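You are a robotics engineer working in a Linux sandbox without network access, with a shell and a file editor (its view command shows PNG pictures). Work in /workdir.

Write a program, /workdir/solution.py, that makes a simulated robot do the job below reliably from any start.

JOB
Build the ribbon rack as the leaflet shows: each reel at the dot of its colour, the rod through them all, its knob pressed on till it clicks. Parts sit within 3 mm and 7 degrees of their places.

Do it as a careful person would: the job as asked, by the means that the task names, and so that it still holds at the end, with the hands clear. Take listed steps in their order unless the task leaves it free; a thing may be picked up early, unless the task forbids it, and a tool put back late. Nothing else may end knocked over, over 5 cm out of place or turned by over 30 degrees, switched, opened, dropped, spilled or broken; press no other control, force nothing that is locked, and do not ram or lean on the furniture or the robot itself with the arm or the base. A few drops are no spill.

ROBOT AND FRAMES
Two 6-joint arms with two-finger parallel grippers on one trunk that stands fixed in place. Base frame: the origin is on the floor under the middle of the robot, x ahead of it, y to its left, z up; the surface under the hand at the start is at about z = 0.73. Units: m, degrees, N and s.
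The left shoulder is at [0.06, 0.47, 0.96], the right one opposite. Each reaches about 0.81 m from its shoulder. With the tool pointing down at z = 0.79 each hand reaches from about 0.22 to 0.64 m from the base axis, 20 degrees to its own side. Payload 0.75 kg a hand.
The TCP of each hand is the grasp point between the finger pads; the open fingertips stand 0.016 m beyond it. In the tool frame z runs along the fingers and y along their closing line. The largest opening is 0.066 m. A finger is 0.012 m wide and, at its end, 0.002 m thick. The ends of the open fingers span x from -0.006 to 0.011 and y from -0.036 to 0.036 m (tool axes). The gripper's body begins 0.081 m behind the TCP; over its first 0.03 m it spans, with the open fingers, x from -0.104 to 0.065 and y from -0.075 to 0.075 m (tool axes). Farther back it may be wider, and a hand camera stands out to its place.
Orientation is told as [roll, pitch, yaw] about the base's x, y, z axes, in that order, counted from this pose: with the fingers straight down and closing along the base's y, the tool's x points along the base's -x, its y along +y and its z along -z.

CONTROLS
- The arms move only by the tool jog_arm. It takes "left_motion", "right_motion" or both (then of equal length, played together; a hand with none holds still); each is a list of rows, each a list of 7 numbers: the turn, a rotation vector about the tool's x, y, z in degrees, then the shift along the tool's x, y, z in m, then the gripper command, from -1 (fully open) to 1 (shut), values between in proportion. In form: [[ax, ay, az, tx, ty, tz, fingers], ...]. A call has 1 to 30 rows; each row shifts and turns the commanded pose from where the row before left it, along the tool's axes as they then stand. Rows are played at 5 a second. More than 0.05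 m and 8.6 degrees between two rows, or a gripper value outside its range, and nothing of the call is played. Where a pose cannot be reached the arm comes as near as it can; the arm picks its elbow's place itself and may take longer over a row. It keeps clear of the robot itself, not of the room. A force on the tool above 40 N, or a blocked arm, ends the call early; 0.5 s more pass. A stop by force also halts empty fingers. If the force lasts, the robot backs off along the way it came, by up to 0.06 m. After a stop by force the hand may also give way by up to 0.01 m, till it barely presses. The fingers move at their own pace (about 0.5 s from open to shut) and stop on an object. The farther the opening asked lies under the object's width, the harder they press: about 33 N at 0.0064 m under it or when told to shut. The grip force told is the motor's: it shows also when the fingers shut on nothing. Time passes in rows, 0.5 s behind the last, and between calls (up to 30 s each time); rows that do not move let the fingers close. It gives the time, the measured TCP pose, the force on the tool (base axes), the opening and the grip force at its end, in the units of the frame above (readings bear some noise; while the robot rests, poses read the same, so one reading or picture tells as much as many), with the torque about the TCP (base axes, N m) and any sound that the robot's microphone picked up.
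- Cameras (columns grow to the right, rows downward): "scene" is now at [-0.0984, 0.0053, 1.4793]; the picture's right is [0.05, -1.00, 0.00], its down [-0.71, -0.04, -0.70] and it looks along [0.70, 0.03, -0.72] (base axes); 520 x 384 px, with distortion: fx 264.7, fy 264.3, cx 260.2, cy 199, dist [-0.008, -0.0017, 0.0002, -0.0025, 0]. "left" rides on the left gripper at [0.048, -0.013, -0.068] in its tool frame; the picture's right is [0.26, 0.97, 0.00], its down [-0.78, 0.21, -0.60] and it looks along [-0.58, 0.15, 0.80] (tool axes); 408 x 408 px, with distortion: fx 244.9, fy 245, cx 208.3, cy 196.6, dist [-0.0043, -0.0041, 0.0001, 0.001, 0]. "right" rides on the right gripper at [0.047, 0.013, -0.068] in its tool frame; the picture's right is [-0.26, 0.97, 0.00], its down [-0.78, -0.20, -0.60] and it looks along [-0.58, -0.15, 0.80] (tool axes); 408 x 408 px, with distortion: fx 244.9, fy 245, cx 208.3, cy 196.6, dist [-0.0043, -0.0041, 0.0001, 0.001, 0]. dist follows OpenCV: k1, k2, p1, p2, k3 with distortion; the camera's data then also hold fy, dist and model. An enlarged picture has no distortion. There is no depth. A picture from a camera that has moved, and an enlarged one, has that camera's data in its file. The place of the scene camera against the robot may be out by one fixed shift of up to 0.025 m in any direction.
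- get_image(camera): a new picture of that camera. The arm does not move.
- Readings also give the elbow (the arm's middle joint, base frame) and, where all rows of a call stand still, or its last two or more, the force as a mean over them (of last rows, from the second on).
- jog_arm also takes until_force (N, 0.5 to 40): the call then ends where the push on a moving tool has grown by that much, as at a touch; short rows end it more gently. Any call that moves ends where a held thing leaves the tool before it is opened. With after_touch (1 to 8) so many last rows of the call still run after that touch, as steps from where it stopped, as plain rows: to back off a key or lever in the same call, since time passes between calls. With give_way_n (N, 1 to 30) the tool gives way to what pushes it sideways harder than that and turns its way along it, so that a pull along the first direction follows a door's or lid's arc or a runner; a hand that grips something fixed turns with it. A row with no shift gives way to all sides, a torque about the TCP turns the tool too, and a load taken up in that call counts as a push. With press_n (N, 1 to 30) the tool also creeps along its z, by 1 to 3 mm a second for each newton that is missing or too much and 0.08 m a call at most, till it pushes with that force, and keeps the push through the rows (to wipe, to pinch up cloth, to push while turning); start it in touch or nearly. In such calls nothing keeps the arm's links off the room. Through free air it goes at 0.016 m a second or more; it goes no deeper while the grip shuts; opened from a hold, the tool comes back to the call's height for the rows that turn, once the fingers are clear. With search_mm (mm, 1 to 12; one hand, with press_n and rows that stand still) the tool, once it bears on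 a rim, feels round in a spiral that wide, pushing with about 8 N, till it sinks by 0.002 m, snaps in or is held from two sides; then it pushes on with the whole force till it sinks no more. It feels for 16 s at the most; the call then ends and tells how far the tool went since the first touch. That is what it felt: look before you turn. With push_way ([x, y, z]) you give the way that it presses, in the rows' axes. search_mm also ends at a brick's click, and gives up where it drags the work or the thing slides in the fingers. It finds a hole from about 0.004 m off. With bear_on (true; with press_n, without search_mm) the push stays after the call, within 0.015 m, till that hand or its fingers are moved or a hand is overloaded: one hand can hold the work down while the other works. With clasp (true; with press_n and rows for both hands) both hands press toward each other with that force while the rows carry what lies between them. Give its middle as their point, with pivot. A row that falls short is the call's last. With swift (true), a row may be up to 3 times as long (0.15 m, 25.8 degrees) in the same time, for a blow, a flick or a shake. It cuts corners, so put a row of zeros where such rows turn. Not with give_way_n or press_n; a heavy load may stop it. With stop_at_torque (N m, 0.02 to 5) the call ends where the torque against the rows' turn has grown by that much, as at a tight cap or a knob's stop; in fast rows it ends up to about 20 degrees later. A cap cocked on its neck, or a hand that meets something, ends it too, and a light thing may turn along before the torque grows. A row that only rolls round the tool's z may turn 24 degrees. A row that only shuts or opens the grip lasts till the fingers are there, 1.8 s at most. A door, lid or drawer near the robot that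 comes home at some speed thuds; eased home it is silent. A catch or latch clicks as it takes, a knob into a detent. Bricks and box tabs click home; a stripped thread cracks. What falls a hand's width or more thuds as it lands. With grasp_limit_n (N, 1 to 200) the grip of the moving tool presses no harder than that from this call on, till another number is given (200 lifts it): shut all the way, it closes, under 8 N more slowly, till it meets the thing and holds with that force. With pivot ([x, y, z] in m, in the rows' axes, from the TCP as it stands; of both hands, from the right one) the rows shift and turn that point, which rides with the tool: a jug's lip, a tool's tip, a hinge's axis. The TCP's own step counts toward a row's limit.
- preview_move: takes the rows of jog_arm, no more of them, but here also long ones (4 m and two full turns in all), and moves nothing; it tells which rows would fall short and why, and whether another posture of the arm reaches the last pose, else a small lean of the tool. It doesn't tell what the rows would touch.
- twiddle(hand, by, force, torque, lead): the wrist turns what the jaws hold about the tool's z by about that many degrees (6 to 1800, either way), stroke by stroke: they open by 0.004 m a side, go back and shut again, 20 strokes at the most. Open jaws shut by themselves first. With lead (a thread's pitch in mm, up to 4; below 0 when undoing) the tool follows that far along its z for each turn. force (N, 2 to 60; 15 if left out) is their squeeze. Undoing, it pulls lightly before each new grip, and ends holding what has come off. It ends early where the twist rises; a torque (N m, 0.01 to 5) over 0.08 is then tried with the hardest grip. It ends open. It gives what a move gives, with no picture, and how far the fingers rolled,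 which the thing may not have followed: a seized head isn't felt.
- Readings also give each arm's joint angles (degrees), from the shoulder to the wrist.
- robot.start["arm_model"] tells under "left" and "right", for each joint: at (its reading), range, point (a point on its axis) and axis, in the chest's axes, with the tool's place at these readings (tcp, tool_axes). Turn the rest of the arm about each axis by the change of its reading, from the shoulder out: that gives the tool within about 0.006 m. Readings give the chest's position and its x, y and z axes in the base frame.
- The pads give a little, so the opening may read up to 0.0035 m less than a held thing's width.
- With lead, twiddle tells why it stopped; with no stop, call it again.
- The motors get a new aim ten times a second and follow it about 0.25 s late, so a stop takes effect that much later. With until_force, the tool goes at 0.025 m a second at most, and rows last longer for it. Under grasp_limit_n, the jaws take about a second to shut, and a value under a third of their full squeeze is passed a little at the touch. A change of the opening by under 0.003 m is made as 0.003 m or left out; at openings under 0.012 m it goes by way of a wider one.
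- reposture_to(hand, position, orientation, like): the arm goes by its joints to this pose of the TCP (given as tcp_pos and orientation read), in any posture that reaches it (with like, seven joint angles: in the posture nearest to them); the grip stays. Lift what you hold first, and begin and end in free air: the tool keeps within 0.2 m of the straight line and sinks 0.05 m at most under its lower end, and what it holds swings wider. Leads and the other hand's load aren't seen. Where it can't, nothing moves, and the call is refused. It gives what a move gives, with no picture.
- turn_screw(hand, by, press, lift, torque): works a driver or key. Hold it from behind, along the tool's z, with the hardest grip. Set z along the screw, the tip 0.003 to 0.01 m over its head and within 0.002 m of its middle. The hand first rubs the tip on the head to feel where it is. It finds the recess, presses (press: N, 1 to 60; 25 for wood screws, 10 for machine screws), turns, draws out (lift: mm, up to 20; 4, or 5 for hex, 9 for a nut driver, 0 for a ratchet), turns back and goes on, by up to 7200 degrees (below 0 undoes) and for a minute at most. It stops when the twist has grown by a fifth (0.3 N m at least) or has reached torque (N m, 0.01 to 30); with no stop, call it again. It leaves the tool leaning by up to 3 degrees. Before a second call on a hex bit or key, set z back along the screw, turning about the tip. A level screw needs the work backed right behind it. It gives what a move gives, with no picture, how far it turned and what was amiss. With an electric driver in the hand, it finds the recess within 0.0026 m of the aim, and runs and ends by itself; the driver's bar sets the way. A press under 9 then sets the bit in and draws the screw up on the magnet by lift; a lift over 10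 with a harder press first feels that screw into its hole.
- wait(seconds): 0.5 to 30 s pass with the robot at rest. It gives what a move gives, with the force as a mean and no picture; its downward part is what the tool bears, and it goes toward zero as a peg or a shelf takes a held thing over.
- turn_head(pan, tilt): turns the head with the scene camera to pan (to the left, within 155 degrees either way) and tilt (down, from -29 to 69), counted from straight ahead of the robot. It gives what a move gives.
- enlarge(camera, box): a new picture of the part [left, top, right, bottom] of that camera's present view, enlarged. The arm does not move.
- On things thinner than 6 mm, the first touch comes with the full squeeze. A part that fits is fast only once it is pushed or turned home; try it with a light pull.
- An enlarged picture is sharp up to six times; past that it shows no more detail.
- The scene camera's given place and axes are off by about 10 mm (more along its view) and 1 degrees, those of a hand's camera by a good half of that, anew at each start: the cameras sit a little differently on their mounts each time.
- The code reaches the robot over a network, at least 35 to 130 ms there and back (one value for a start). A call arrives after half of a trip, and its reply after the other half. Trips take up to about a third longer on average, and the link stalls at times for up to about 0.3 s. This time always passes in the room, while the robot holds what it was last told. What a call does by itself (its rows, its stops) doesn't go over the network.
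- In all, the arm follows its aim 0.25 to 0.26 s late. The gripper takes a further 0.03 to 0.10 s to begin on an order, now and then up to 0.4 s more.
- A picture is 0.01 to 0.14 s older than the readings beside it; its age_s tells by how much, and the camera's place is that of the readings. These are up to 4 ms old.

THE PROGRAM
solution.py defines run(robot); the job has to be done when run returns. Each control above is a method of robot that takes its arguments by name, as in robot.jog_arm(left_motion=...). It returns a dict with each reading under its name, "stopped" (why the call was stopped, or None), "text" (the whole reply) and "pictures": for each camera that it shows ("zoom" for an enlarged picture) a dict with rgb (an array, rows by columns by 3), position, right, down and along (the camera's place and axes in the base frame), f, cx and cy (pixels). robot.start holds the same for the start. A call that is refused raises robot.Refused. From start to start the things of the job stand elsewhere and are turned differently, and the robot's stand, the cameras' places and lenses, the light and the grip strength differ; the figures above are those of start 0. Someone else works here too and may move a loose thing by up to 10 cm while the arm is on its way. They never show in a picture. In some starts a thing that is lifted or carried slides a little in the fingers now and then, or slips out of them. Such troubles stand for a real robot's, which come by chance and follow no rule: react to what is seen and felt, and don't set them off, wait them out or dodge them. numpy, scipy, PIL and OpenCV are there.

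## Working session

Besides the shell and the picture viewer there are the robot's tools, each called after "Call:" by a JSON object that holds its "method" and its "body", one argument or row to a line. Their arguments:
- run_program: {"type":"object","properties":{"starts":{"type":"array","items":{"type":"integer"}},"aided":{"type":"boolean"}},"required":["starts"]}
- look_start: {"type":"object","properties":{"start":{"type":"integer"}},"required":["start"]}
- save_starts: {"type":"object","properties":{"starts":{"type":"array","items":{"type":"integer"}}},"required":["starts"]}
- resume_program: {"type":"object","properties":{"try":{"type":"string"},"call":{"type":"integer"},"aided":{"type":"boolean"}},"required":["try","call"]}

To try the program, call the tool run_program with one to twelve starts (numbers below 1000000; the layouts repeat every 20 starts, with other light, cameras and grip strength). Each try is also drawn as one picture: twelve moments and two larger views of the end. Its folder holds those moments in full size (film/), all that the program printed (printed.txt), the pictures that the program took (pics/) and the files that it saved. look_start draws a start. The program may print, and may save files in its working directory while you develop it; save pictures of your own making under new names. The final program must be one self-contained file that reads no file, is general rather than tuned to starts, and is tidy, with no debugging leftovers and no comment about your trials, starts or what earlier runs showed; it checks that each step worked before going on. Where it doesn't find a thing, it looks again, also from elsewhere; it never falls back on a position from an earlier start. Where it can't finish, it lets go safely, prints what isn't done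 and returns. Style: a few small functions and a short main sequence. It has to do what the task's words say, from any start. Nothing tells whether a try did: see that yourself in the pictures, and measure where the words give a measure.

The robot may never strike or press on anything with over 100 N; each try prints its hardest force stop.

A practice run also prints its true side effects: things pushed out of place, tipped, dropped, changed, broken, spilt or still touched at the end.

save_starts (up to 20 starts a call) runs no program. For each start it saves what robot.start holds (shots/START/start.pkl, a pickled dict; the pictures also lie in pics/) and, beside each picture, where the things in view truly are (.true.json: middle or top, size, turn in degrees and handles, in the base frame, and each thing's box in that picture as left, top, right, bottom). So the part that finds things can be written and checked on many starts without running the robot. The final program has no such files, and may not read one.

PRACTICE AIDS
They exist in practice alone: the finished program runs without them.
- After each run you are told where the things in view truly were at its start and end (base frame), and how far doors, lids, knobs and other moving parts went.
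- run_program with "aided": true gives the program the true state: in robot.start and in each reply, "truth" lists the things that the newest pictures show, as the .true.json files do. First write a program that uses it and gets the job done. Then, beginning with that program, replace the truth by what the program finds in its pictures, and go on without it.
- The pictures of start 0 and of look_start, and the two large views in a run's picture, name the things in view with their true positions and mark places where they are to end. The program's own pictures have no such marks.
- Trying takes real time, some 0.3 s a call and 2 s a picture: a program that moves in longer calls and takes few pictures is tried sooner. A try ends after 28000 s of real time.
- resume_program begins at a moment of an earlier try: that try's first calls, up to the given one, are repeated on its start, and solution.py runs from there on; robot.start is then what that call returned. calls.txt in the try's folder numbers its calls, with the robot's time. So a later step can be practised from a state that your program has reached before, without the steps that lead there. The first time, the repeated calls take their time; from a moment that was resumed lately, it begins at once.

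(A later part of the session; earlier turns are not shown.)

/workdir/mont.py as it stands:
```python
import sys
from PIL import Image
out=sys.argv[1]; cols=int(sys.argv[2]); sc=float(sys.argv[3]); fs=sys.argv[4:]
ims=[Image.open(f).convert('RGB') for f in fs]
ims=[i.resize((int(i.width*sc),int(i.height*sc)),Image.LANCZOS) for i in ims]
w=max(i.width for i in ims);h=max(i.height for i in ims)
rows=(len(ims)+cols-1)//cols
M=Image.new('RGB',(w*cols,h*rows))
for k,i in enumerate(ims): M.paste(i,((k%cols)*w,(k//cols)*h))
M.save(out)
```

```bash
cd /workdir && cat src/e_arm.py src/g_plan.py
```

```text
# ---------------------------------------------------------------- the arms

UPPER_ARM, FOREARM, WRIST = np.array([60.0, 0, 300]), 300.0, 200.0
EASY_SPAN, FULL_OPENING = 585.0, 66.0
JOINT_LOW, JOINT_HIGH = np.array([-170, -98, 28, -168, 16, -168]), np.array([170, 66, 168, 168, 120, 168])
DEAD_BAND = np.array([0.28, 0.7, 0.4, 0.1, 0.1, 0.15])
STIFFNESS = np.array([1.42, 8.0, 6.5, 0.8, 1.6, 0.8])


def links(side, q):
    """The frames of the six joints and of the tool; side is 1 for the left arm and -1 for the right."""
    frames = [pose((60, 470 * side, 960), (0, 0, -side * q[0]))]
    for at, axis, angle in (((0, 0, 0), Y, q[1]), (UPPER_ARM, Y, q[2]), (FOREARM * Z, -side * Z, q[3]),
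                            ((0, 0, 0), Y, q[4]), ((0, 0, 0), -side * Z, q[5]), (WRIST * Z, Z, 0)):
        frames.append(frames[-1] @ pose(at, axis * angle))
    return frames


def joints_for(side, T):
    """Joint angles for one or many tool poses, and the distance from the shoulder to the wrist."""
    wrist = T[..., :3, 3] - WRIST * T[..., :3, 2] - (60, 470 * side, 960)
    upper, span = np.linalg.norm(UPPER_ARM), np.linalg.norm(wrist, axis=-1)
    bend = np.arccos(np.clip((span ** 2 - upper ** 2 - FOREARM ** 2) / (2 * upper * FOREARM), -1, 1))
    lean = np.arctan2(np.hypot(wrist[..., 0], wrist[..., 1]), wrist[..., 2])
    lean -= np.arctan2(FOREARM * np.sin(bend), upper + FOREARM * np.cos(bend))
    offset, swing = np.arctan2(UPPER_ARM[0], UPPER_ARM[2]), np.arctan2(wrist[..., 1], wrist[..., 0])
    R = Rotation.from_euler('yz', np.stack([lean + bend, swing], -1).reshape(-1, 2)).inv().as_matrix()
    R = R.reshape(T.shape[:-2] + (3, 3)) @ T[..., :3, :3]
    roll, spin = np.arctan2(R[..., 1, 2], R[..., 0, 2]), np.arctan2(R[..., 2, 1], -R[..., 2, 0])
    pitch = np.arccos(np.clip(R[..., 2, 2], -1, 1))
    return np.degrees(np.stack([-side * swing, lean - offset, bend + offset, -side * roll, pitch, -side * spin], -1)), span


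def jacobian(side, q):
    """Shift and turn of the tool, in its own frame, for a degree of each joint."""
    frames = links(side, q)
    back = inverse(frames[-1])
    columns = []
    for frame, axis in zip(frames, (-side * Z, Y, Y, -side * Z, Y, -side * Z)):
        local = back @ frame
        way = local[:3, :3] @ axis
        columns.append(np.r_[np.radians(np.cross(local[:3, 3], way)), way])
    return np.array(columns).T


def read_pose(reply, name):
    T = np.eye(4)
    T[:3, :3] = Rotation.from_euler('xyz', reply[name + '_orientation'], degrees=True).as_matrix()
    T[:3, 3] = np.array(reply[name + '_tcp_pos']) * 1000
    return T @ FINGERS_DOWN


def went_wrong(reply):
    return bool(reply['stopped']) or 'out of reach' in reply['text']


def jog(aims, **manner):
    """Plays rows of joint angles on one arm or both, and notices when a hand loses what it holds."""
    first = next(iter(aims))
    try:
        reply = first.robot.jog_arm(**{arm.name + '_motion': arm.rows(rows) for arm, rows in aims.items()}, **manner)
    except first.robot.Refused as refusal:
        raise Stuck(f'a move was refused ({refusal})') from None
    for arm in first, first.mate:
        arm.take_reading(reply)
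        if arm in aims:
            arm.aim = arm.q.copy() if went_wrong(reply) else np.array(aims[arm][-1])
    for arm in first, first.mate:
        if arm.held and (arm.opening < 2.5 or f'{arm.name} hand): the held thing left' in str(reply['stopped'])):
            lost, arm.held = arm.held, None
            raise Missing(lost)
    return reply


class Arm:
    """One arm. `hand` is where the hand truly is, from the readings and what the pictures have taught."""

    def __init__(self, robot, name, side, reading):
        self.robot, self.name, self.side = robot, name, side
        self.hand = Body('hand', palm_shape())
        self.fingers = finger_pair(FULL_OPENING, self.hand)
        self.bodies = [self.hand] + self.fingers
        self.grasp, self.held, self.way, self.mate = Body('grasp', (), self.hand), None, None, None
        self.camera = Camera(robot, name, self.hand, read_pose(reading, name))
        self.limbs = [Body('limb', [box((-35, reach), (-35, 35), (-30, 330), 'unknown', 30)]) for reach in (95, 40)]
        self.errors = np.zeros(10)
        self.doubt = np.diag([1, 1, 1, 2, 2, 3, 20, 20, 3, 1.5]) ** 2
        self.rest, self.seen_at = np.zeros(6), np.eye(4)
        self.width, self.setbacks = FULL_OPENING, []
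        self.take_reading(reading)
        self.aim = self.q.copy()

    @property
    def stand(self):
        return pose(self.errors[6:9], self.errors[9] * Z)

    def joints(self, T):
        """The readings at which the hand would truly be at T."""
        return joints_for(self.side, inverse(self.stand) @ T)[0] - self.errors[:6]

    def tool(self, q):
        return self.stand @ links(self.side, q + self.errors[:6])[-1]

    def strain(self, T):
        """Costs for many hand poses, which grow toward the joints' limits and near poses where the hand got stuck."""
        q = self.joints(T)
        room = np.minimum(q - JOINT_LOW, JOINT_HIGH - q)
        costs = np.where(room.min(-1) > 0, (3 * np.exp(-room / (10, 10, 14, 10, 12, 10))).sum(-1), np.inf)
        for near in (inverse(setback) @ T for setback in self.setbacks):
            costs += 4 * (np.linalg.norm(near[:, :3, 3], axis=1) < 95) * (np.trace(near, axis1=1, axis2=2) > 3.8)
        return costs

    def within_reach(self, T):
        """The pose, drawn toward the shoulder if the arm would be nearly stretched there, and within the joints' limits."""
        wrist = backed(T, WRIST)[:3, 3] - carry(self.stand, (60, 470 * self.side, 960))
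        T = pose(unit(wrist) * min(0, EASY_SPAN - np.linalg.norm(wrist))) @ T
        return self.tool(np.clip(self.joints(T), JOINT_LOW, JOINT_HIGH))

    def take_reading(self, reply):
        self.q = joints_for(self.side, read_pose(reply, self.name))[0]
        self.opening = reply[self.name + '_opening'] * 1000
        for finger, s in zip(self.fingers, (-1, 1)):
            finger.local = pose(s * self.opening / 2 * Y)
        self.reckon()

    def reckon(self):
        T = self.tool(self.q)
        distance, angle = apart(self.seen_at, T)
        rest = self.rest * np.exp(-(distance / 80) ** 2 - (angle / 25) ** 2)
        self.hand.local = T @ pose(rest[:3], rest[3:])
        for limb, frame in zip(self.limbs, links(self.side, self.q + self.errors[:6])[1:3]):
            limb.local = self.stand @ frame

    def error_terms(self):
        T = self.hand.local
        back = T[:3, :3].T
        stand = np.block([[back, (back @ np.radians(np.cross(Z, T[:3, 3])))[:, None]], [np.zeros((3, 3)), back[:, 2:]]])
        return np.c_[jacobian(self.side, self.q), stand]

    def spread(self):
        terms = self.error_terms()
        return np.sqrt(np.diag(terms @ self.doubt @ terms.T)) + (1.5, 1.5, 1.5, 0.5, 0.5, 0.5)

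    def learn(self, covariance):
        """Takes the hand's pose, just fitted to a picture, into the model of the readings' errors."""
        terms = self.error_terms()
        noise = 4 * covariance + np.diag([1, 1, 1, 0.08, 0.08, 0.08])
        gain = self.doubt @ terms.T @ np.linalg.inv(terms @ self.doubt @ terms.T + noise)
        self.errors += gain @ twist(inverse(self.tool(self.q)) @ self.hand.local)
        self.doubt -= gain @ terms @ self.doubt
        self.seen_at = self.tool(self.q)
        self.rest = twist(inverse(self.seen_at) @ self.hand.local)

    def rows(self, aims):
        poses = [links(self.side, q)[-1] for q in [self.aim, *aims]]
        steps = [twist(inverse(a) @ b) for a, b in zip(poses, poses[1:])]
        return [[*map(float, np.r_[s[3:], s[:3] / 1000]), 1 - 2 * float(self.width) / FULL_OPENING] for s in steps]

    def in_steps(self, aims):
        """The aims with more between them where a step is longer than a row may be."""
        out = [self.aim]
        for q in aims:
            before = out[-1]
            n = int(max(np.array(apart(links(self.side, before)[-1], links(self.side, q)[-1])) / (42, 7.5))) + 1
            out += [before + (q - before) * k / n for k in range(1, n + 1)]
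        return out[1:]

    def play(self, aims):
        """Commands these joint angles, one row each; returns the reply."""
        aims = self.in_steps(aims)
        for first in range(0, len(aims), 30):
            part = aims[first:first + 30]
            reply = jog({self: part})
            if went_wrong(reply):
                break
        return reply

    def lead(self, path):
        """The path with each joint commanded ahead by its dead band."""
        aims, lead = [], self.aim - self.q
        for before, q in zip([self.q, *path], path):
            lead = np.clip(np.clip(lead, -DEAD_BAND, DEAD_BAND) + 6 * (q - before), -DEAD_BAND, DEAD_BAND)
            aims.append(q + lead)
        return np.array(aims)

    def follow(self, path):
        """Moves through these joint angles in free air, and learns from where the joints come to rest."""
        start, aims = self.q, self.lead(path)
        reply = self.play(aims)
        if not went_wrong(reply):
            self.aim = self.aim - np.clip(path[-1] - self.q, -0.5, 0.5) * (np.abs(self.q - start) > 0.15) * 0.6
            self.aim = self.q + np.clip(self.aim - self.q, -3, 3)
        return reply

    def bend(self, force, point):
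        """How far the joints must be commanded on to push with this force at this point."""
        back = inverse(self.hand.local)
        push, lever = back[:3, :3] @ force, carry(back, point)
        J = jacobian(self.side, self.q)
        return (np.degrees(push @ J[:3]) + np.cross(lever, push) @ J[3:]) / 1000 / STIFFNESS

    def press(self, stations, point):
        """Goes through (pose, force, rows) stations, pushing at `point` with each station's force."""
        path, bends, here, bend = [], [], self.hand.local, np.zeros(6)
        for T, force, n in stations:
            after = self.bend(force, point)
            path += [between(here, T, k / n) for k in range(1, n + 1)]
            bends += [bend + (after - bend) * k / n for k in range(1, n + 1)]
            here, bend = T, after
        return self.play(self.lead(self.joints(np.array(path)) + self.q - self.joints(self.hand.local)) + bends)

    def settle(self, T, near=0.8, tries=6):
        """Steps to T till the readings agree with it; returns the distance left."""
        for _ in range(tries):
            if max(apart(self.hand.local, T)) < near:
                break
            self.glide(T, 6)
        return apart(self.hand.local, T)[0]

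    def line(self, T, step):
        """Joint angles along the straight way to T, about `step` apart."""
        here = self.hand.local
        distance, angle = apart(here, T)
        n = int(max(distance / step, angle / min(5, step / 2))) + 2
        return self.joints(np.array([between(here, T, k / n) for k in range(1, n + 1)])) + self.q - self.joints(here)

    def glide(self, T, step=10):
        return self.follow(self.line(T, step))

    def arc(self, start, end):
        """Joint angles along the joints' own way between two postures, easing in and out."""
        distance, angle = apart(self.tool(start), self.tool(end))
        n = int(max(distance / 22, angle / 5, np.abs(end - start).max() / 6)) + 2
        return start + np.outer(0.5 - 0.5 * np.cos(np.arange(1, n + 1) * np.pi / n), end - start)

    def set_fingers(self, width):
        self.width = width
        return self.play([self.aim] * 2)


# ---------------------------------------------------------------- choosing grips and ways

Way = namedtuple('Way', 'cost arm grip turn place landing')


@cache
def hand_bulks(opening):
    """The fingers, and the palm both at a grip and drawn back from it."""
    return Bulk(finger_pair(opening)), Bulk([Body('palm', palm_shape(), local=pose(-way * Z)) for way in (0, 35)])


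def stance(arm, poses, opening, others, slack=0):
    """The cost and the number of the best of these hand poses that is in reach and leaves room, less the slack."""
    fingers, palm = hand_bulks(opening)
    costs = np.where(poses[:, 2, 2] < -0.2, arm.strain(poses), np.inf) + 0.5 * np.abs(poses[:, 2, 1])
    best = np.inf, 0
    for k in np.argsort(costs):
        if costs[k] >= best[0]:
            break
        room = palm.gap(poses[k], others)
        if room > 2:
            room = min(room, 2.5 * (fingers.gap(poses[k], others, 5) + slack))
        if room > 2 and costs[k] + 6 / room - 0.5 < best[0]:
            best = costs[k] + 6 / room - 0.5, k
    return best


def first_leg(bench, part, goal, stops, grips, spare=(), slack=0):
    """The first leg of the easiest way to the goal, by stops where the part changes hands or grips if need be."""
    others, places = bench.surroundings(part), [part, goal, *stops]
    holds = [(arm, grip, n >= len(grips)) for arm in bench.arms if not arm.held for n, grip in enumerate([*grips, *spare])]
    stances = np.array([[stance(arm, place.world @ part.turns @ grip.pose, grip.opening, others, slack * (place is part))
                         for arm, grip, _ in holds] for place in places])
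    extra = [[np.inf if is_spare and place.parent is bench.kit.base else grip.cost + 1.5 for _, grip, is_spare in holds]
             for place in places]
    extra += np.array([[2.0 * (place.name == 'clearing')] for place in places])
    legs = stances[:, None, :, 0] + (stances[..., 0] + extra)[None]
    legs[:, 0] = np.inf
    to_go = np.where(np.arange(len(places)) == 1, 0, np.inf)
    for _ in range(4):
        to_go = np.minimum(to_go, (legs.min(2) + to_go).min(1))
    costs = legs[0] + to_go[:, None]
    place, hold = np.unravel_index(costs.argmin(), costs.shape)
    (arm, grip, _), (taking, setting) = holds[hold], part.turns[stances[[0, place], hold, 1].astype(int)]
    return Way(costs.min(), arm, grip, taking, places[place], places[place].world @ setting @ grip.pose)


def on_the_spot(bench, part, grips):
    """The easiest of these grips on a part that stays where it is."""
    way = first_leg(bench, part, Body('place', (), part.parent, part.local), (), grips)
    if way.cost == np.inf:
        raise Stuck(f'no hand can get at the {part.name}')
    return way


def room_map(bench, part):
    """For each millimetre of the mat and a rim round it, the distance to the nearest other thing or to that rim's edge."""
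    free = np.pad(np.ones((348, 898), np.uint8), 1)
    for thing in set(bench.things) - {part, bench.kit.mat}:
        for solid in thing.solids:
            pixels = carry(thing.within(bench.kit.mat), solid.corners)[:, 1::-1] + (450, 175)
            cv2.fillConvexPoly(free, cv2.convexHull(pixels.astype(np.int32)), 0)
    return cv2.distanceTransform(free, cv2.DIST_L2, 3)


def clearings(bench, part):
    """The roomiest spots in each field of the mat where the part can rest, or from where a rail tips onto its broad side."""
    standing, lying, tipping = ((0, 0, 0), 0), ((90, 0, 0), 0), ((0, 48, 0), 5)
    postures = {'end': (standing, lying), 'divider': (standing, lying),
                'knob': (standing if part.world[2, 1] < -0.7 else lying,),
                'rail': (tipping if abs(part.world[2, 0]) > 0.7 else standing,)}
    room, cloud, places = room_map(bench, part), Bulk([part], part.world).cloud, []
    fields = [np.mgrid[x:x + 100:10, y:y + 100:10].reshape(2, -1).T for x in (-135, -35) for y in range(-395, 395, 100)]
    for tilt, height in postures.get(part.name, (standing,)):
        for T in distinct(part, np.array([turned(Z, yaw) @ pose(turn=tilt) for yaw in range(0, 360, 45)]), 8):
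            T = pose(-carry(T, part.middle) * (1, 1, 0) + (height - carry(T, cloud)[:, 2].min()) * Z) @ T
            for spots in fields:
                pixels = np.clip(spots[:, None] + carry(T, cloud)[:, :2] + (175, 450), 0, (349, 899)).astype(int)
                gaps = room[pixels[..., 0], pixels[..., 1]].min(1)
                best = (np.minimum(gaps, 35) - np.linalg.norm(spots, axis=1) / 8).argmax()
                if gaps[best] >= 10:
                    places.append(Body('clearing', (), bench.kit.mat, pose((*spots[best], 0)) @ T))
    return [place for place in places if not part.sits(place)]


def plan(bench, part, goal, stops):
    """How to take the part next and where to set it; one that lies awkwardly goes by way of the mat."""
    way = first_leg(bench, part, goal, stops, part.grips)
    for slack, bearable in (1, 14), (2.5, 99), (6, 99):
        if way.cost > bearable:
            way = first_leg(bench, part, goal, stops + clearings(bench, part), part.grips, part.spare, slack)
    if way.cost == np.inf:
        raise Stuck(f'no hand can bring the {part.name} to its place')
    return way


def clear_path(bench, arm, T):
    """Joint angles along the lowest way to T that keeps the hand and its load clear."""
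    moving = arm.bodies + ([arm.held] if arm.held else [])
    hand, others = Bulk(moving, arm.hand.world), Bulk([b for b in bench.bodies + [TRUNK] if b not in moving + arm.limbs])
    needed = min(hand.gap(P, others, 20) for P in (arm.hand.local, T)) * 0.8
    paths = []
    for lift in (0, 25, 50, 80, 120, 170):
        stops = [raised(arm.hand.local, lift), raised(T, lift), T] if lift else [T]
        stops = [arm.q] + [arm.joints(arm.within_reach(P)) for P in stops]
        path = np.vstack([arm.arc(a, b) for a, b in zip(stops, stops[1:])])
        room = min(hand.gap(arm.tool(q), others, 20) for q in np.vstack([path, (path[1:] + path[:-1]) / 2]))
        paths.append((room, path))
        if room >= needed:
            break
    return max(paths, key=lambda path: path[0])[1]
```

```bash
cd /workdir && cat src/f_eyes.py; cat sum.sh; cat exp/debug.py; ls runs | tail -20
```

```text
# ---------------------------------------------------------------- looking

TRUNK = Body('trunk', [box((-200, 165), (-560, 560), (700, 835), 'unknown', 500)])

# How far a body may have shifted and turned along its own axes since it was last seen.
RESTING, SLIDING = [1.5, 1.5, 1.5, 1, 1, 1], [1.5, 1.5, 0, 0, 0, 0.7]
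IN_HAND, STEADY = [1.5, 0.4, 1.5, 1, 2, 1], [0.5, 0.5, 0.5, 0.1, 0.1, 0.1]


class Bench:
    """The robot, the kit and what is known of where everything is."""

    def __init__(self, robot):
        self.kit = Kit()
        reading = robot.wait(seconds=0.5)
        self.left, self.right = self.arms = Arm(robot, 'left', 1, reading), Arm(robot, 'right', -1, reading)
        self.left.mate, self.right.mate = self.right, self.left
        self.head = Camera(robot, 'scene')
        self.views, self.lost = [], []

    @property
    def things(self):
        return [thing for thing in self.kit.things if thing not in self.lost]

    @property
    def bodies(self):
        return [self.kit.table] + self.things + [body for arm in self.arms for body in arm.bodies + arm.limbs]

    def surroundings(self, *but):
        return Bulk([body for body in [TRUNK, self.kit.table] + self.things if body not in but])

    def find_mat(self):
        """Sweeps the head's picture for the mat; returns whether its edges bear the pose out."""
        kit, view = self.kit, self.head.view()
        fixed = [kit.mat, kit.holders]
        around = pose((400, 0, MAT_HEIGHT)) @ variations((160, 10), (200, 10), 0, 0, 0, (8, 4))
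        sweep(view, [kit.table] + fixed, fixed, kit.mat, around, 4)
        free = {kit.mat: [20, 20, 0, 0, 0, 3], self.head: [3, 3, 10, 1, 1, 1]}
        return Fit([view], [kit.table] + kit.things, free, fixed, (7, 4, 3)).agreement()[0] > 0.4

    def find_base(self):
        """Sweeps a closer picture for the base; returns whether its edges bear the pose out."""
        base, before = self.kit.base, self.kit.base.local
        rack = [thing for thing in self.things if thing.rides_on(base)]
        view = self.head.close_view(base.world[:3, 3], 650)
        Fit([view], self.bodies, {self.head: [1, 1, 1, 0.2, 0.2, 0.2]}, [self.kit.mat, self.kit.holders], (7, 4, 3))
        for shifts, turns, width in ((120, 5), (36, 4), 4), ((12, 1.5), (6, 1), 2.5):
            sweep(view, self.bodies, rack, base, base.local @ variations(shifts, shifts, 0, 0, 0, turns), width)
        share, total = Fit([view], self.bodies, {base: [5, 5, 0, 0, 0, 3]}, rack, (7, 4, 3)).agreement(base)
        if share < 0.65 or total < 40:
            base.local = before
        return base.local is not before

    def calibrate(self, arm, shots):
        """Finds how the hand's camera sits from (view, fingers) pairs; returns whether the last two bear it out."""
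        walls = [box((-900, 900), (-900, 900), (300, 310), 'white', 500), box((-310, -300), (-900, 900), (-900, 900), 'white', 500)]
        backdrop, camera = [Body('backdrop', walls, arm.hand)], arm.camera
        shifted, tries = variations((18, 2), (18, 2), (18, 2), 0, 0, 0) @ camera.given, []
        for (view, fingers), width in product(shots, (9, 5)):
            camera.local = camera.given
            sweep(view, fingers + backdrop, fingers, camera, shifted, width)
            Fit([view], fingers + backdrop, {camera: [6, 6, 6, 0.5, 0.5, 0.5]}, fingers)
            tries.append((sum(sweep(v, f + backdrop, f, camera, camera.local[None], 2) for v, f in shots), camera.local))
        camera.local = max(tries, key=lambda t: t[0])[1]
        fits = [Fit([v], f + backdrop, {camera: [1, 1, 1, 0.2, 0.2, 0.2]}, f, (3,)) for v, f in shots[-2:]]
        return all(fit.agreement()[0] > 0.8 for fit in fits)

    def look(self, arm, free={}, closely=()):
        """Fits the hand and the free things to a new picture and to close views, given as (camera, point, width)."""
        view, spread = arm.camera.view(), arm.spread()
        if spread[3:].max() > 1.5:
            turns = arm.camera.local @ variations(0, 0, 0, (10, 1), (10, 1), (6, 2)) @ inverse(arm.camera.local)
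            sweep(view, self.bodies, self.things, arm.hand, arm.hand.local @ turns, 5)
        self.views = [view] + [camera.close_view(point, width) for camera, point, width in closely]
        carriers = {arm.hand: spread, **{camera.parent or camera: STEADY for camera, _, _ in closely}}
        Fit(self.views, self.bodies, carriers, [thing for thing in self.things if thing is not arm.held], (12, 7))
        carriers[arm.hand] = np.minimum(spread, 2)
        fit = Fit(self.views, self.bodies, {**carriers, **free}, self.things, (7, 4, 3))
        for body in free:
            fit = self.regain(fit, {**carriers, **free}, body, arm.held if body is arm.grasp else body)
        if fit.agreement()[0] > 0.5:
            arm.learn(fit.covariance[:6, :6])
        else:
            arm.reckon()
        return fit

    def regain(self, fit, free, body, thing):
        """Sweeps for a thing that fits badly and may have slid, where it rests or in the fingers; returns the best fit."""
        share, total = fit.agreement(thing)
        if share > 0.45 or total < 20:
            return fit
        if body is thing:
            at = pose(carry(body.local, body.middle))
            slides = at @ variations((15, 1.5), (15, 1.5), 0, 0, 0, (12, 1.5)) @ inverse(at) @ body.local
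        else:
            slides = variations((12, 1.5), 0, (12, 1.5), 0, (30, 2), 0) @ body.local
        before = [b.local for b in free]
        tries = [(max(share + 0.2, 0.5), fit, before)]
        for view in self.views:
            sweep(view, self.bodies, [thing], body, slides, 3)
            fit = Fit(self.views, self.bodies, free, self.things, (7, 4, 3))
            share, found = fit.agreement(thing)
            tries.append((share * min(1, 1.5 * found / total), fit, [b.local for b in free]))
            restore(free, before)
        _, fit, best = max(tries, key=lambda t: t[0])
        restore(free, best)
        return fit

    def check(self, arm, free, closely=()):
        """Looks, and raises Missing if the base or another of the free things is not there."""
        before = [body.local for body in free]
        fit = self.look(arm, free, closely)
        for thing in self.things:
            if thing in free and fit.denies(thing):
                restore(free, before)
                raise Missing(thing)
        return fit


def restore(bodies, locals_):
    for body, local in zip(bodies, locals_):
        body.local = local


def sunk(poses, points):
    """How far these points, at each of these poses in the mat's frame, would lie under the mat or the table beside it."""
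    at = points @ np.swapaxes(poses[..., :3, :3], -1, -2) + poses[..., None, :3, 3]
    beside = (np.abs(at[..., :2]) > (163, 438)).any(-1)
    return np.maximum(0, (-at[..., 2] - MAT_THICKNESS * beside).max(-1))


def likely_poses(part, skin, sightings, guesses):
    """The poses of a part that the sightings bear out best, from the guesses, from random hints and from their turnings."""
    to_middle, back = pose(part.middle), pose(-part.middle)
    faces = poses_from(np.c_[np.zeros((24, 3)), Rotation.create_group('O').as_rotvec(degrees=True)])

    def support(poses, points):
        depth = sunk(inverse(part.parent.world) @ poses, skin[:60, :3])
        return sum(sighting.support(skin[:points], poses) for sighting in sightings) - np.maximum(depth - 4, 0) / 10

    def climb(poses):
        for scale in np.geomspace(6, 0.5, 14):
            steps = RANDOM.normal(size=(len(poses), 24, 6)) * (RANDOM.random((len(poses), 24, 6)) < 0.6)
            steps[:, 0] = 0
            steps *= scale * np.r_[1, 1, 1, np.full(3, 130 / part.size)]
            tries = poses[:, None] @ to_middle @ poses_from(steps.reshape(-1, 6)).reshape(-1, 24, 4, 4) @ back
            scores = support(tries.reshape(-1, 4, 4), int(150 + 150 / scale)).reshape(-1, 24)
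            poses = tries[np.arange(len(poses)), scores.argmax(1)]
        return poses[np.argsort(-support(poses, 2000))]

    yaws = poses_from(np.outer(RANDOM.uniform(0, 360, 4000), np.eye(6)[5]))
    leans = poses_from(np.outer(np.maximum(RANDOM.uniform(-45, 45, 4000), 0), np.eye(6)[3]))
    seeds = np.vstack([sighting.hints(skin, yaws @ leans @ faces[RANDOM.integers(24, size=4000)]) for sighting in sightings])
    poses = climb(np.vstack([guesses, distinct(part, seeds[np.argsort(-support(seeds, 60))[:600]], 40)]))
    for _ in range(2):
        turnings = distinct(part, poses, 2)[:, None] @ to_middle @ faces @ back
        poses = climb(distinct(part, np.vstack([poses[:12], *turnings]), 40))
    return distinct(part, climb(poses[:12]), 6)


def distinct(part, poses, most):
    """The first of these poses, leaving out those that look like an earlier one."""
    kept = poses[:1]
    for T in poses[1:]:
        misses = (np.linalg.inv(kept) @ T)[:, None] @ part.turns
        alike = (np.trace(misses, axis1=2, axis2=3) > 3.9) & (np.linalg.norm(misses[..., :3, 3], axis=2) < 10)
        if not alike.any():
            kept = np.vstack([kept, [T]])
        if len(kept) == most:
            break
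    return kept


def best_fit(bench, part, skin, sightings, poses):
    """Fits the part's edges from each of these poses and keeps the best; returns how sure that is, from 0 to 1."""
    bulk, others, tries = Bulk([part], part.world), bench.surroundings(part), []
    for T in poses:
        part.local = inverse(part.parent.world) @ T
        for reaches in (12, 7), (7, 4, 3):
            fit = Fit(bench.views, bench.bodies + [part], {part: [4, 4, 4, 10, 10, 10]}, [part], reaches)
        share, total = fit.agreement(faint=True)
        sunk_or_afloat = max(0, sunk(part.local, part.corners) - 1, bulk.gap(part.world, others, 30) - 4)
        sureness = share * total / (total + 30) - sunk_or_afloat / 10
        support = sum(sighting.support(skin, part.world[None])[0] for sighting in sightings[-6:])
        tries.append((sureness + support / 4, sureness * (support > 0.3), part.local))
    _, sureness, part.local = max(tries, key=lambda t: t[0])
    part.local = raised(part.local, sunk(part.local, part.corners))
    return sureness


#!/bin/sh
# compact summary of debug logs
for r in "$@"; do for d in /workdir/runs/$r*; do echo "== $(basename $d)"; cat $d/printed.txt; awk '
/^plan/{pl=pl" "substr($4,1,3)substr($7,1,1); if($0~/-> mat/)pl=pl"m"} /^  s.* attempt /{a++} /^put/{if(a>1)pl=pl"*"a; a=0}
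/^!!|TEXT|^END|^locate|^set_aside|False|Traceback|Error/&&!/^match/{if(pl!="")print "  ",pl; pl=""; k=$1 $2 $5 $6 ($2=="DROP"||$1=="locate_part"?$4 $NF:""); if(++seen[k]<=3||$1=="END")print substr($0,1,150); else skipped++} END{if(skipped)print "(" skipped " repeats)"}' $d/log.txt | uniq | head -${N:-30}; done; done

# ---- debugging wrappers (practice only)
import sys,time,pickle,traceback
PICS=[0]; STATES=open('states.pkl','wb'); JOGS=open('jogs.pkl','wb'); LAST=[None]; FINDS=open('finds.pkl','wb')
def every(b): return [b.kit.table]+b.kit.things+[x for a in b.arms for x in a.bodies+a.limbs]+[b.head]+[x for a in b.arms for x in (a.camera,a.grasp)]
np.set_printoptions(precision=1,suppress=True,linewidth=220,floatmode='fixed')
SHOT=[0]; CALLS=[0]; LOGF=open('log.txt','w'); T0=time.time()
def log(*a): print(*a,file=LOGF,flush=True)
def shot(name,fit,sc=1.25):
    ims=[]
    for m in fit.marks:
        v=m.view; k=sc*408/max(v.size)
        im=cv2.resize(v.rgb.clip(0,255).astype(np.uint8),None,fx=k,fy=k,interpolation=cv2.INTER_CUBIC)
        px=v.project(m.in_camera()); ok=(m.weight>0.1)&(np.abs(m.misses())<1.2)
        for p,g in zip(px,ok): cv2.circle(im,tuple(np.round(((p+0.5)*k-0.5)*16).astype(int)),13,(0,255,0) if g else (255,0,255),-1,cv2.LINE_AA,4)
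        ims.append(cv2.copyMakeBorder(im,0,max(0,510-im.shape[0]),0,0,0)[:510])
    if ims: cv2.imwrite('s%03d_%s.jpg'%(SHOT[0],name),np.hstack(ims)[...,::-1],[cv2.IMWRITE_JPEG_QUALITY,85])
class Counting:
    def __init__(s,r): s.r=r; s.start=r.start; s.Refused=r.Refused
    def __getattr__(s,n):
        def f(**k):
            CALLS[0]+=1; r=getattr(s.r,n)(**k)
            PICS[0]+=len(r.get('pictures',()))
            if r.get('truth'): LAST[0]=r['truth']
            extra=[l for l in r['text'].split('\n') if n in('jog_arm','wait') and not l.startswith(('t:','left_','right_','chest','head','stops so far','left joints','right joints'))and 'joints allow' not in l]
            if extra and any(e.strip() for e in extra): log('   TEXT',CALLS[0],' | '.join(extra)[:300])
            return r
        return f
_jog=jog
def jog(aims,**kw):
    before={a.name:(a.q.copy(),a.aim.copy()) for a in aims}
    r=_jog(aims,**kw); who=[sys._getframe(k).f_code.co_name for k in range(1,6) ]
    pickle.dump(dict(c=CALLS[0],t=r['t'],who=who,arms={a.name:dict(q0=before[a.name][0],aim0=before[a.name][1],rows=np.array(v),q=a.q.copy(),mate=a.mate.q.copy(),force=r[a.name+'_wrist_force'],held=a.held and a.held.name,opening=a.opening) for a,v in aims.items()}),JOGS); JOGS.flush()
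    if len(aims)==2: log('   both c%d'%CALLS[0],r['left_wrist_force'],r['right_wrist_force'],r.get('heard'),r['stopped'])
    return r
_look=Bench.look
def look(self,arm,free={},*a,**k):
    before={b:b.local.copy() for b in [arm.hand,*free]}
    E=every(self); pre=[b.local.copy() for b in E]; pic=PICS[0]; spread=arm.spread()
    fit=_look(self,arm,free,*a,**k)
    pickle.dump(dict(n=SHOT[0]+1,pic=pic,arm=arm.name,pre=pre,post=[b.local.copy() for b in E],parent=[E.index(b.parent) if b.parent else -1 for b in E],spread=spread,lost=[E.index(b) for b in self.lost],
        errors=[x.errors.copy() for x in self.arms],free={E.index(b):v for b,v in free.items()},cams=[v.camera.name for v in self.views],paints=[[s.paint for s in b.solids] for b in E],held=[E.index(x.held) if x.held else -1 for x in self.arms]),STATES); STATES.flush()
    SHOT[0]+=1; fr=sys._getframe(1); job=None
    while fr.f_code.co_name in('look','check'):
        if isinstance(fr.f_locals.get('self'),Delivery): job=fr.f_locals['self']
        fr=fr.f_back
    who=fr.f_code.co_name
    s='  s%03d c%d %s %s %.2f'%(SHOT[0],CALLS[0],who,arm.name[0],fit.agreement()[0])
    for b,T in before.items():
        t=twist(inverse(T)@b.local); shown=arm.held if b is arm.grasp else b
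        s+=' | %s %.1f/%.1f'%(b.name,np.linalg.norm(t[:3]),np.linalg.norm(t[3:]))
        if b is not arm.hand and shown is not None: s+=' (%.2f %d)'%fit.agreement(shown)
    if job: s+=' miss %s'%np.r_[job.miss(),job.part.miss(job.place)[3:]]
    log(s); shot(who,fit); return fit
Bench.look=look
def traced(name,say,owner=None):
    f=getattr(owner,name) if owner else globals()[name]
    def g(*a,**k):
        try: r=f(*a,**k)
        except (Stuck,Missing) as e:
            log('!!',name,'c%d %ds'%(CALLS[0],time.time()-T0),type(e).__name__,e); raise
        s=say(r,*a)
        if s is not None: log(name,'c%d %ds'%(CALLS[0],time.time()-T0),s)
        return r
    if owner: setattr(owner,name,g)
    else: globals()[name]=g
def where(p): return '%s %s'%(p.parent.name,twist(p.local))
traced('plan',lambda w,b,p,*a:'%s cost %.1f'%(p.name,w.cost)+' %s tilt %d across %d at %s -> %s'%(w.arm.name,np.degrees(np.arccos(-w.grip.pose[2,2])),w.grip.across,w.grip.pose[:3,3],where(w.place)))
traced('grasp',lambda r,b,p,w:'%s open %.1f grip err %s'%(p.name,w.arm.opening,twist(inverse(p.world@w.turn@w.grip.pose)@w.arm.hand.world)))
traced('put',lambda r,b,a,pl:'%s base %s'%([(p.name,p.miss(pl)) for p in b.kit.parts if p.sits(pl,10,30)],twist(b.kit.base.local)[[0,1,5]]))
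traced('colour_costs',lambda r,b,spots,m:' '.join('%s%.2f/%.2f'%(PAINT_NAMES[COLOURS[c[COLOURS].argmin()]][:2],c[COLOURS].min(),c[WOOD]) for c in r))
traced('match_reels',lambda r,b:'%s %s'%([b.kit.reels.index(x) for x in r[0]],r[1]))
traced('draw_base',lambda r,b:None)
traced('find_base',lambda r,b:'%s %s'%(r,twist(b.kit.base.local)[[0,1,5]]),Bench)
traced('find_mat',lambda r,b:'%s %s'%(r,twist(b.kit.mat.local)[[0,1,5]]),Bench)
traced('calibrate',lambda r,b,a,v:'%s %s'%(r,a.camera.local[:3,3]),Bench)
traced('press_home',lambda r,b:'ok %s'%where(b.kit.knob))
traced('inspect',lambda r,*a:'ok')
traced('set_aside',lambda r,*a:'ok')
traced('locate_part',lambda r,b,p:'%s %s world middle %s'%(p.name,where(p),carry(p.world,p.middle)))
traced('work',lambda r,*a:'ok')
def truth(name):
    return [(t.get('name'),t.get('middle'),t.get('turn')) for t in LAST[0] or () if name in str(t.get('name'))]
_confirm=best_fit
def best_fit(bench,part,skin,sightings,poses):
    r=_confirm(bench,part,skin,sightings,poses); T=part.local
    fit=Fit(bench.views,bench.bodies+[part],{part:[.01]*6},[part],(3,)); part.local=T
    SHOT[0]+=1; shot('confirm',fit); log('  s%03d confirm %ds %.2f (%.2f %d) %s'%(SHOT[0],time.time()-T0,r,*fit.agreement(),where(part)),carry(part.world,part.middle)); pickle.dump(dict(n=SHOT[0],truth=LAST[0],part=every(bench).index(part),ok=r,local=part.local),FINDS); FINDS.flush(); return r
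_run=run
def run(robot):
    try: _run(Counting(robot))
    except Exception: log(traceback.format_exc()); raise
    log('END c%d %ds'%(CALLS[0],time.time()-T0))
040_start63
040_start72
040_start75
041_start40
042_start40
043_start40
044_start40
045_start40
046_start121
046_start44
046_start45
046_start46
046_start47
046_start50
046_start54
046_start56
046_start57
046_start58
046_start62
046_start79
```

```bash
cd /workdir && grep -n "rod\|knob" runs/046_start58/log.txt | head -20; sed -n '/^plan.*rod/,$p' runs/046_start58/log.txt | cut -c1-220 | head -90
```

```text
195:plan c636 1056s rod cost 2.9 right tilt 25 across 22 at [  -0.0 -116.3    9.3] -> base [ 0.0 -1.0 59.0  0.0  0.0  0.0]
197:  s141 c640 grasp r 0.85 | hand 1.3/0.3 | rod 0.5/0.1 (0.94 85) | base 0.2/0.0 (0.96 171)
198:  s142 c642 grasp r 0.82 | hand 0.7/0.1 | rod 0.2/0.1 (0.97 68) | base 0.1/0.0 (0.95 93)
199:grasp c649 1072s rod open 20.6 grip err [ 1.9 -0.1  0.9  0.1  0.1  0.3]
200:  s143 c650 take r 0.79 | hand 0.4/0.1 | rod 0.6/0.2 (0.73 51) | base 0.2/0.1 (1.00 60)
202:  s145 c658 thread_rod l 0.90 | hand 0.5/0.1
203:  s146 c662 thread_rod r 0.90 | hand 0.4/0.1 | grasp 0.5/1.6 (0.74 356) | base 0.1/0.0 (0.99 298) miss [   1.0 -234.9    0.1   -1.0    0.2   -0.6]
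204:  s147 c668 thread_rod r 0.91 | hand 0.4/0.0 | grasp 0.2/0.3 (0.73 349) | base 0.0/0.0 (0.99 315) miss [   0.5 -228.8    1.1   -0.1   -0.1   -0.2]
205:  s148 c672 thread_rod r 0.83 | hand 0.2/0.0 | grasp 0.3/0.1 (0.73 323) | base 0.1/0.0 (0.99 352) miss [   0.4 -216.1    2.1    0.1    0.0   -0.5]
206:  s149 c676 thread_rod r 0.89 | hand 0.4/0.1 | grasp 0.2/0.3 (0.74 310) | base 0.1/0.1 (0.99 362) miss [  -1.0 -184.5    0.3   -0.2    0.2   -0.3]
207:  s150 c678 thread_rod l 0.89 | hand 0.6/0.3
208:  s151 c682 thread_rod r 0.87 | hand 0.5/0.0 | grasp 0.3/0.5 (0.69 246) | base 0.1/0.0 (0.99 359) miss [  -1.4 -151.0    2.2    0.3    0.4    0.3]
209:  s152 c686 thread_rod r 0.87 | hand 0.4/0.1 | grasp 0.1/0.1 (0.67 206) | base 0.0/0.0 (0.97 372) miss [  -0.8 -116.0    1.5   -0.0    0.0    0.2]
210:  s153 c690 thread_rod r 0.84 | hand 0.5/0.1 | grasp 0.2/0.4 (0.60 144) | base 0.0/0.0 (0.97 422) miss [  0.2 -82.4   1.5   0.3  -0.2   0.2]
211:  s154 c694 thread_rod r 0.84 | hand 0.5/0.1 | grasp 0.1/0.6 (0.65 108) | base 0.1/0.0 (0.96 502) miss [  1.2 -48.3   1.3   0.2  -0.2  -0.2]
212:  s155 c698 thread_rod r 0.82 | hand 0.3/0.1 | grasp 0.0/0.2 (0.45 55) | base 0.0/0.0 (0.98 537) miss [ -0.4 -12.7   0.8   0.1  -0.1   0.1]
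213:  s156 c701 thread_rod r 0.79 | hand 0.2/0.1 | grasp 0.2/0.2 (0.11 18) | base 0.1/0.0 (0.98 318) miss [-0.4  1.3  1.2  0.1 -0.0 -0.2]
214:  s157 c705 put r 0.81 | hand 0.4/0.1 | rod 0.3/0.2 (0.60 5) | base 0.1/0.0 (0.98 373)
215:put c705 1246s [('rod', array([-0.1,  1.2,  1.1,  0.3, -0.0, -0.1]))] base [55.1 -0.1 -0.0]
217:  s159 c713 inspect l 0.87 | hand 1.2/0.1 | base 0.2/0.0 (0.96 803) | rod 1.9/0.4 (0.78 59)
plan c636 1056s rod cost 2.9 right tilt 25 across 22 at [  -0.0 -116.3    9.3] -> base [ 0.0 -1.0 59.0  0.0  0.0  0.0]
  s140 c639 grasp l 0.90 | hand 0.5/0.3 | base 0.1/0.0 (0.99 166)
  s141 c640 grasp r 0.85 | hand 1.3/0.3 | rod 0.5/0.1 (0.94 85) | base 0.2/0.0 (0.96 171)
  s142 c642 grasp r 0.82 | hand 0.7/0.1 | rod 0.2/0.1 (0.97 68) | base 0.1/0.0 (0.95 93)
grasp c649 1072s rod open 20.6 grip err [ 1.9 -0.1  0.9  0.1  0.1  0.3]
  s143 c650 take r 0.79 | hand 0.4/0.1 | rod 0.6/0.2 (0.73 51) | base 0.2/0.1 (1.00 60)
  s144 c656 attempt r 0.88 | hand 1.6/0.2 | grasp 0.4/3.6 (0.59 310) | base 0.2/0.0 (0.98 87) miss [  -2.4 -259.1   11.3   -2.5    0.5   -0.3]
  s145 c658 thread_rod l 0.90 | hand 0.5/0.1
  s146 c662 thread_rod r 0.90 | hand 0.4/0.1 | grasp 0.5/1.6 (0.74 356) | base 0.1/0.0 (0.99 298) miss [   1.0 -234.9    0.1   -1.0    0.2   -0.6]
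  s147 c668 thread_rod r 0.91 | hand 0.4/0.0 | grasp 0.2/0.3 (0.73 349) | base 0.0/0.0 (0.99 315) miss [   0.5 -228.8    1.1   -0.1   -0.1   -0.2]
  s148 c672 thread_rod r 0.83 | hand 0.2/0.0 | grasp 0.3/0.1 (0.73 323) | base 0.1/0.0 (0.99 352) miss [   0.4 -216.1    2.1    0.1    0.0   -0.5]
  s149 c676 thread_rod r 0.89 | hand 0.4/0.1 | grasp 0.2/0.3 (0.74 310) | base 0.1/0.1 (0.99 362) miss [  -1.0 -184.5    0.3   -0.2    0.2   -0.3]
  s150 c678 thread_rod l 0.89 | hand 0.6/0.3
  s151 c682 thread_rod r 0.87 | hand 0.5/0.0 | grasp 0.3/0.5 (0.69 246) | base 0.1/0.0 (0.99 359) miss [  -1.4 -151.0    2.2    0.3    0.4    0.3]
  s152 c686 thread_rod r 0.87 | hand 0.4/0.1 | grasp 0.1/0.1 (0.67 206) | base 0.0/0.0 (0.97 372) miss [  -0.8 -116.0    1.5   -0.0    0.0    0.2]
  s153 c690 thread_rod r 0.84 | hand 0.5/0.1 | grasp 0.2/0.4 (0.60 144) | base 0.0/0.0 (0.97 422) miss [  0.2 -82.4   1.5   0.3  -0.2   0.2]
  s154 c694 thread_rod r 0.84 | hand 0.5/0.1 | grasp 0.1/0.6 (0.65 108) | base 0.1/0.0 (0.96 502) miss [  1.2 -48.3   1.3   0.2  -0.2  -0.2]
  s155 c698 thread_rod r 0.82 | hand 0.3/0.1 | grasp 0.0/0.2 (0.45 55) | base 0.0/0.0 (0.98 537) miss [ -0.4 -12.7   0.8   0.1  -0.1   0.1]
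  s156 c701 thread_rod r 0.79 | hand 0.2/0.1 | grasp 0.2/0.2 (0.11 18) | base 0.1/0.0 (0.98 318) miss [-0.4  1.3  1.2  0.1 -0.0 -0.2]
  s157 c705 put r 0.81 | hand 0.4/0.1 | rod 0.3/0.2 (0.60 5) | base 0.1/0.0 (0.98 373)
put c705 1246s [('rod', array([-0.1,  1.2,  1.1,  0.3, -0.0, -0.1]))] base [55.1 -0.1 -0.0]
  s158 c710 inspect r 0.89 | hand 2.0/0.2 | base 0.2/0.1 (0.93 185)
  s159 c713 inspect l 0.87 | hand 1.2/0.1 | base 0.2/0.0 (0.96 803) | rod 1.9/0.4 (0.78 59)
inspect c713 1257s ok
work c713 1257s ok
plan c713 1257s knob cost 4.4 left tilt 40 across 22 at [-0.0  7.2 11.8] -> base [  0.0 116.0  59.0   0.0   0.0   0.0]
  s160 c716 grasp r 0.77 | hand 0.5/0.1 | base 0.3/0.0 (0.97 212)
  s161 c717 grasp l 0.91 | hand 1.2/0.3 | knob 0.5/0.3 (1.00 21) | base 0.3/0.1 (1.00 60)
  s162 c719 grasp l 0.89 | hand 0.5/0.1 | knob 0.3/0.2 (1.00 22) | base 0.4/0.1 (0.97 38)
grasp c727 1278s knob open 20.8 grip err [-0.1  0.0 -1.1 -0.2  0.0  0.1]
  s163 c728 take l 0.83 | hand 0.6/0.1 | knob 0.1/0.1 (0.80 30) | base 0.3/0.0 (1.00 24)
  s164 c734 attempt l 0.85 | hand 0.1/0.3 | grasp 0.1/0.5 (0.73 81) | base 0.7/0.0 (0.97 329) miss [-1.9 41.5 15.7  0.1  0.7 -0.0]
  s165 c736 grasp r 0.73 | hand 0.6/0.1 | rod 1.1/0.4 (0.00 0) | base 0.4/0.1 (1.00 80)
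  s166 c738 grasp r 0.79 | hand 0.6/0.2 | rod 0.3/0.2 (0.00 0) | base 0.3/0.1 (0.99 97)
grasp c746 1313s rod open 20.3 grip err [ 0.7  0.6 -0.2 -0.0  0.1 -0.0]
  s167 c750 slip_on_knob l 0.87 | hand 0.4/0.1 | grasp 0.3/0.3 (0.84 63) | base 0.2/0.0 (0.96 365) miss [-0.9 22.8 -3.3  0.0  0.5  0.1]
  s168 c758 slip_on_knob l 0.80 | hand 0.3/0.0 | grasp 0.3/0.1 (0.88 60) | base 0.1/0.0 (0.95 370) miss [ 2.7 13.2 -3.7  0.4  0.3  0.7]
  s169 c765 attempt l 0.88 | hand 0.3/0.1 | grasp 0.1/0.1 (0.67 64) | base 0.1/0.1 (0.98 341) miss [-0.9 38.5 19.7 -0.4 -0.2 -0.5]
  s170 c767 grasp r 0.75 | hand 0.4/0.2 | rod 0.3/0.3 (0.00 0) | base 0.3/0.0 (0.99 86)
  s171 c769 grasp r 0.82 | hand 0.4/0.1 | rod 0.2/0.1 (0.00 0) | base 0.3/0.1 (1.00 97)
grasp c776 1409s rod open 20.4 grip err [ 0.1 -0.2  0.5 -0.0  0.2  0.0]
  s172 c780 slip_on_knob l 0.87 | hand 0.3/0.1 | grasp 0.1/0.1 (0.82 60) | base 0.2/0.1 (0.97 375) miss [ 1.5 22.9  2.8  0.1 -0.2 -0.1]
  s173 c790 slip_on_knob l 0.87 | hand 0.2/0.1 | grasp 0.2/0.2 (0.90 61) | base 0.1/0.0 (0.98 406) miss [-1.0  2.0 -0.6  0.2 -0.2  0.2]
   both c791 [0.4, 12.6, 2.4] [2.4, -7.9, -1.6] None None
   both c792 [-1.5, 1.7, 1.0] [1.3, 1.3, -1.2] None None
  s174 c798 put l 0.72 | hand 0.2/0.1 | knob 0.6/0.1 (0.00 46) | base 0.1/0.0 (0.91 151)
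!! put c798 1505s Missing knob
  s175 c805 locate_part r 0.86 | hand 1.3/0.1
  s176 c809 locate_part l 0.85 | hand 0.7/0.1
  s177 c813 locate_part l 0.77 | hand 0.2/0.2
  s178 confirm 1571s 0.53 (0.77 142) mat [ 55.9 141.9  11.5 169.3  -4.0 -54.4] [498.9 144.9 750.5]
  s179 c816 locate_part r 0.80 | hand 0.6/0.1
  s180 c820 locate_part l 0.83 | hand 0.9/0.3
  s181 c824 locate_part l 0.74 | hand 2.7/0.2
  s182 confirm 1688s 0.50 (0.81 112) mat [ 55.5 141.4  12.1 168.0  -9.3 -47.3] [498.4 144.4 751.1]
  s183 c827 locate_part r 0.88 | hand 1.5/0.2
  s184 c831 locate_part l 0.87 | hand 0.5/0.3
  s185 c835 locate_part l 0.83 | hand 1.1/0.2
  s186 confirm 1820s 0.72 (0.88 138) mat [ 55.8 141.6  11.1  13.2  -0.3 179.3] [498.7 144.6 750.1]
locate_part c835 1820s knob mat [ 55.8 141.6  11.1  13.2  -0.3 179.3] world middle [498.7 144.6 750.1]
!! plan c835 1826s Stuck no hand can bring the knob to its place
!! plan c835 1834s Stuck no hand can bring the knob to its place
!! plan c835 1840s Stuck no hand can bring the knob to its place
!! plan c835 1845s Stuck no hand can bring the knob to its place
!! work c835 1845s Stuck no hand can bring the knob to its place
END c837 1864s
```

```bash
cd /workdir && python3 mont.py pics/f58a.png 1 1.0 runs/046_start58/s167_*.jpg runs/046_start58/s168_*.jpg runs/046_start58/s173_*.jpg && python3 mont.py pics/f58b.png 1 1.0 runs/046_start58/s159_*.jpg runs/046_start58/s171_*.jpg runs/046_start58/s174_*.jpg
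```

```text
(no output)
```

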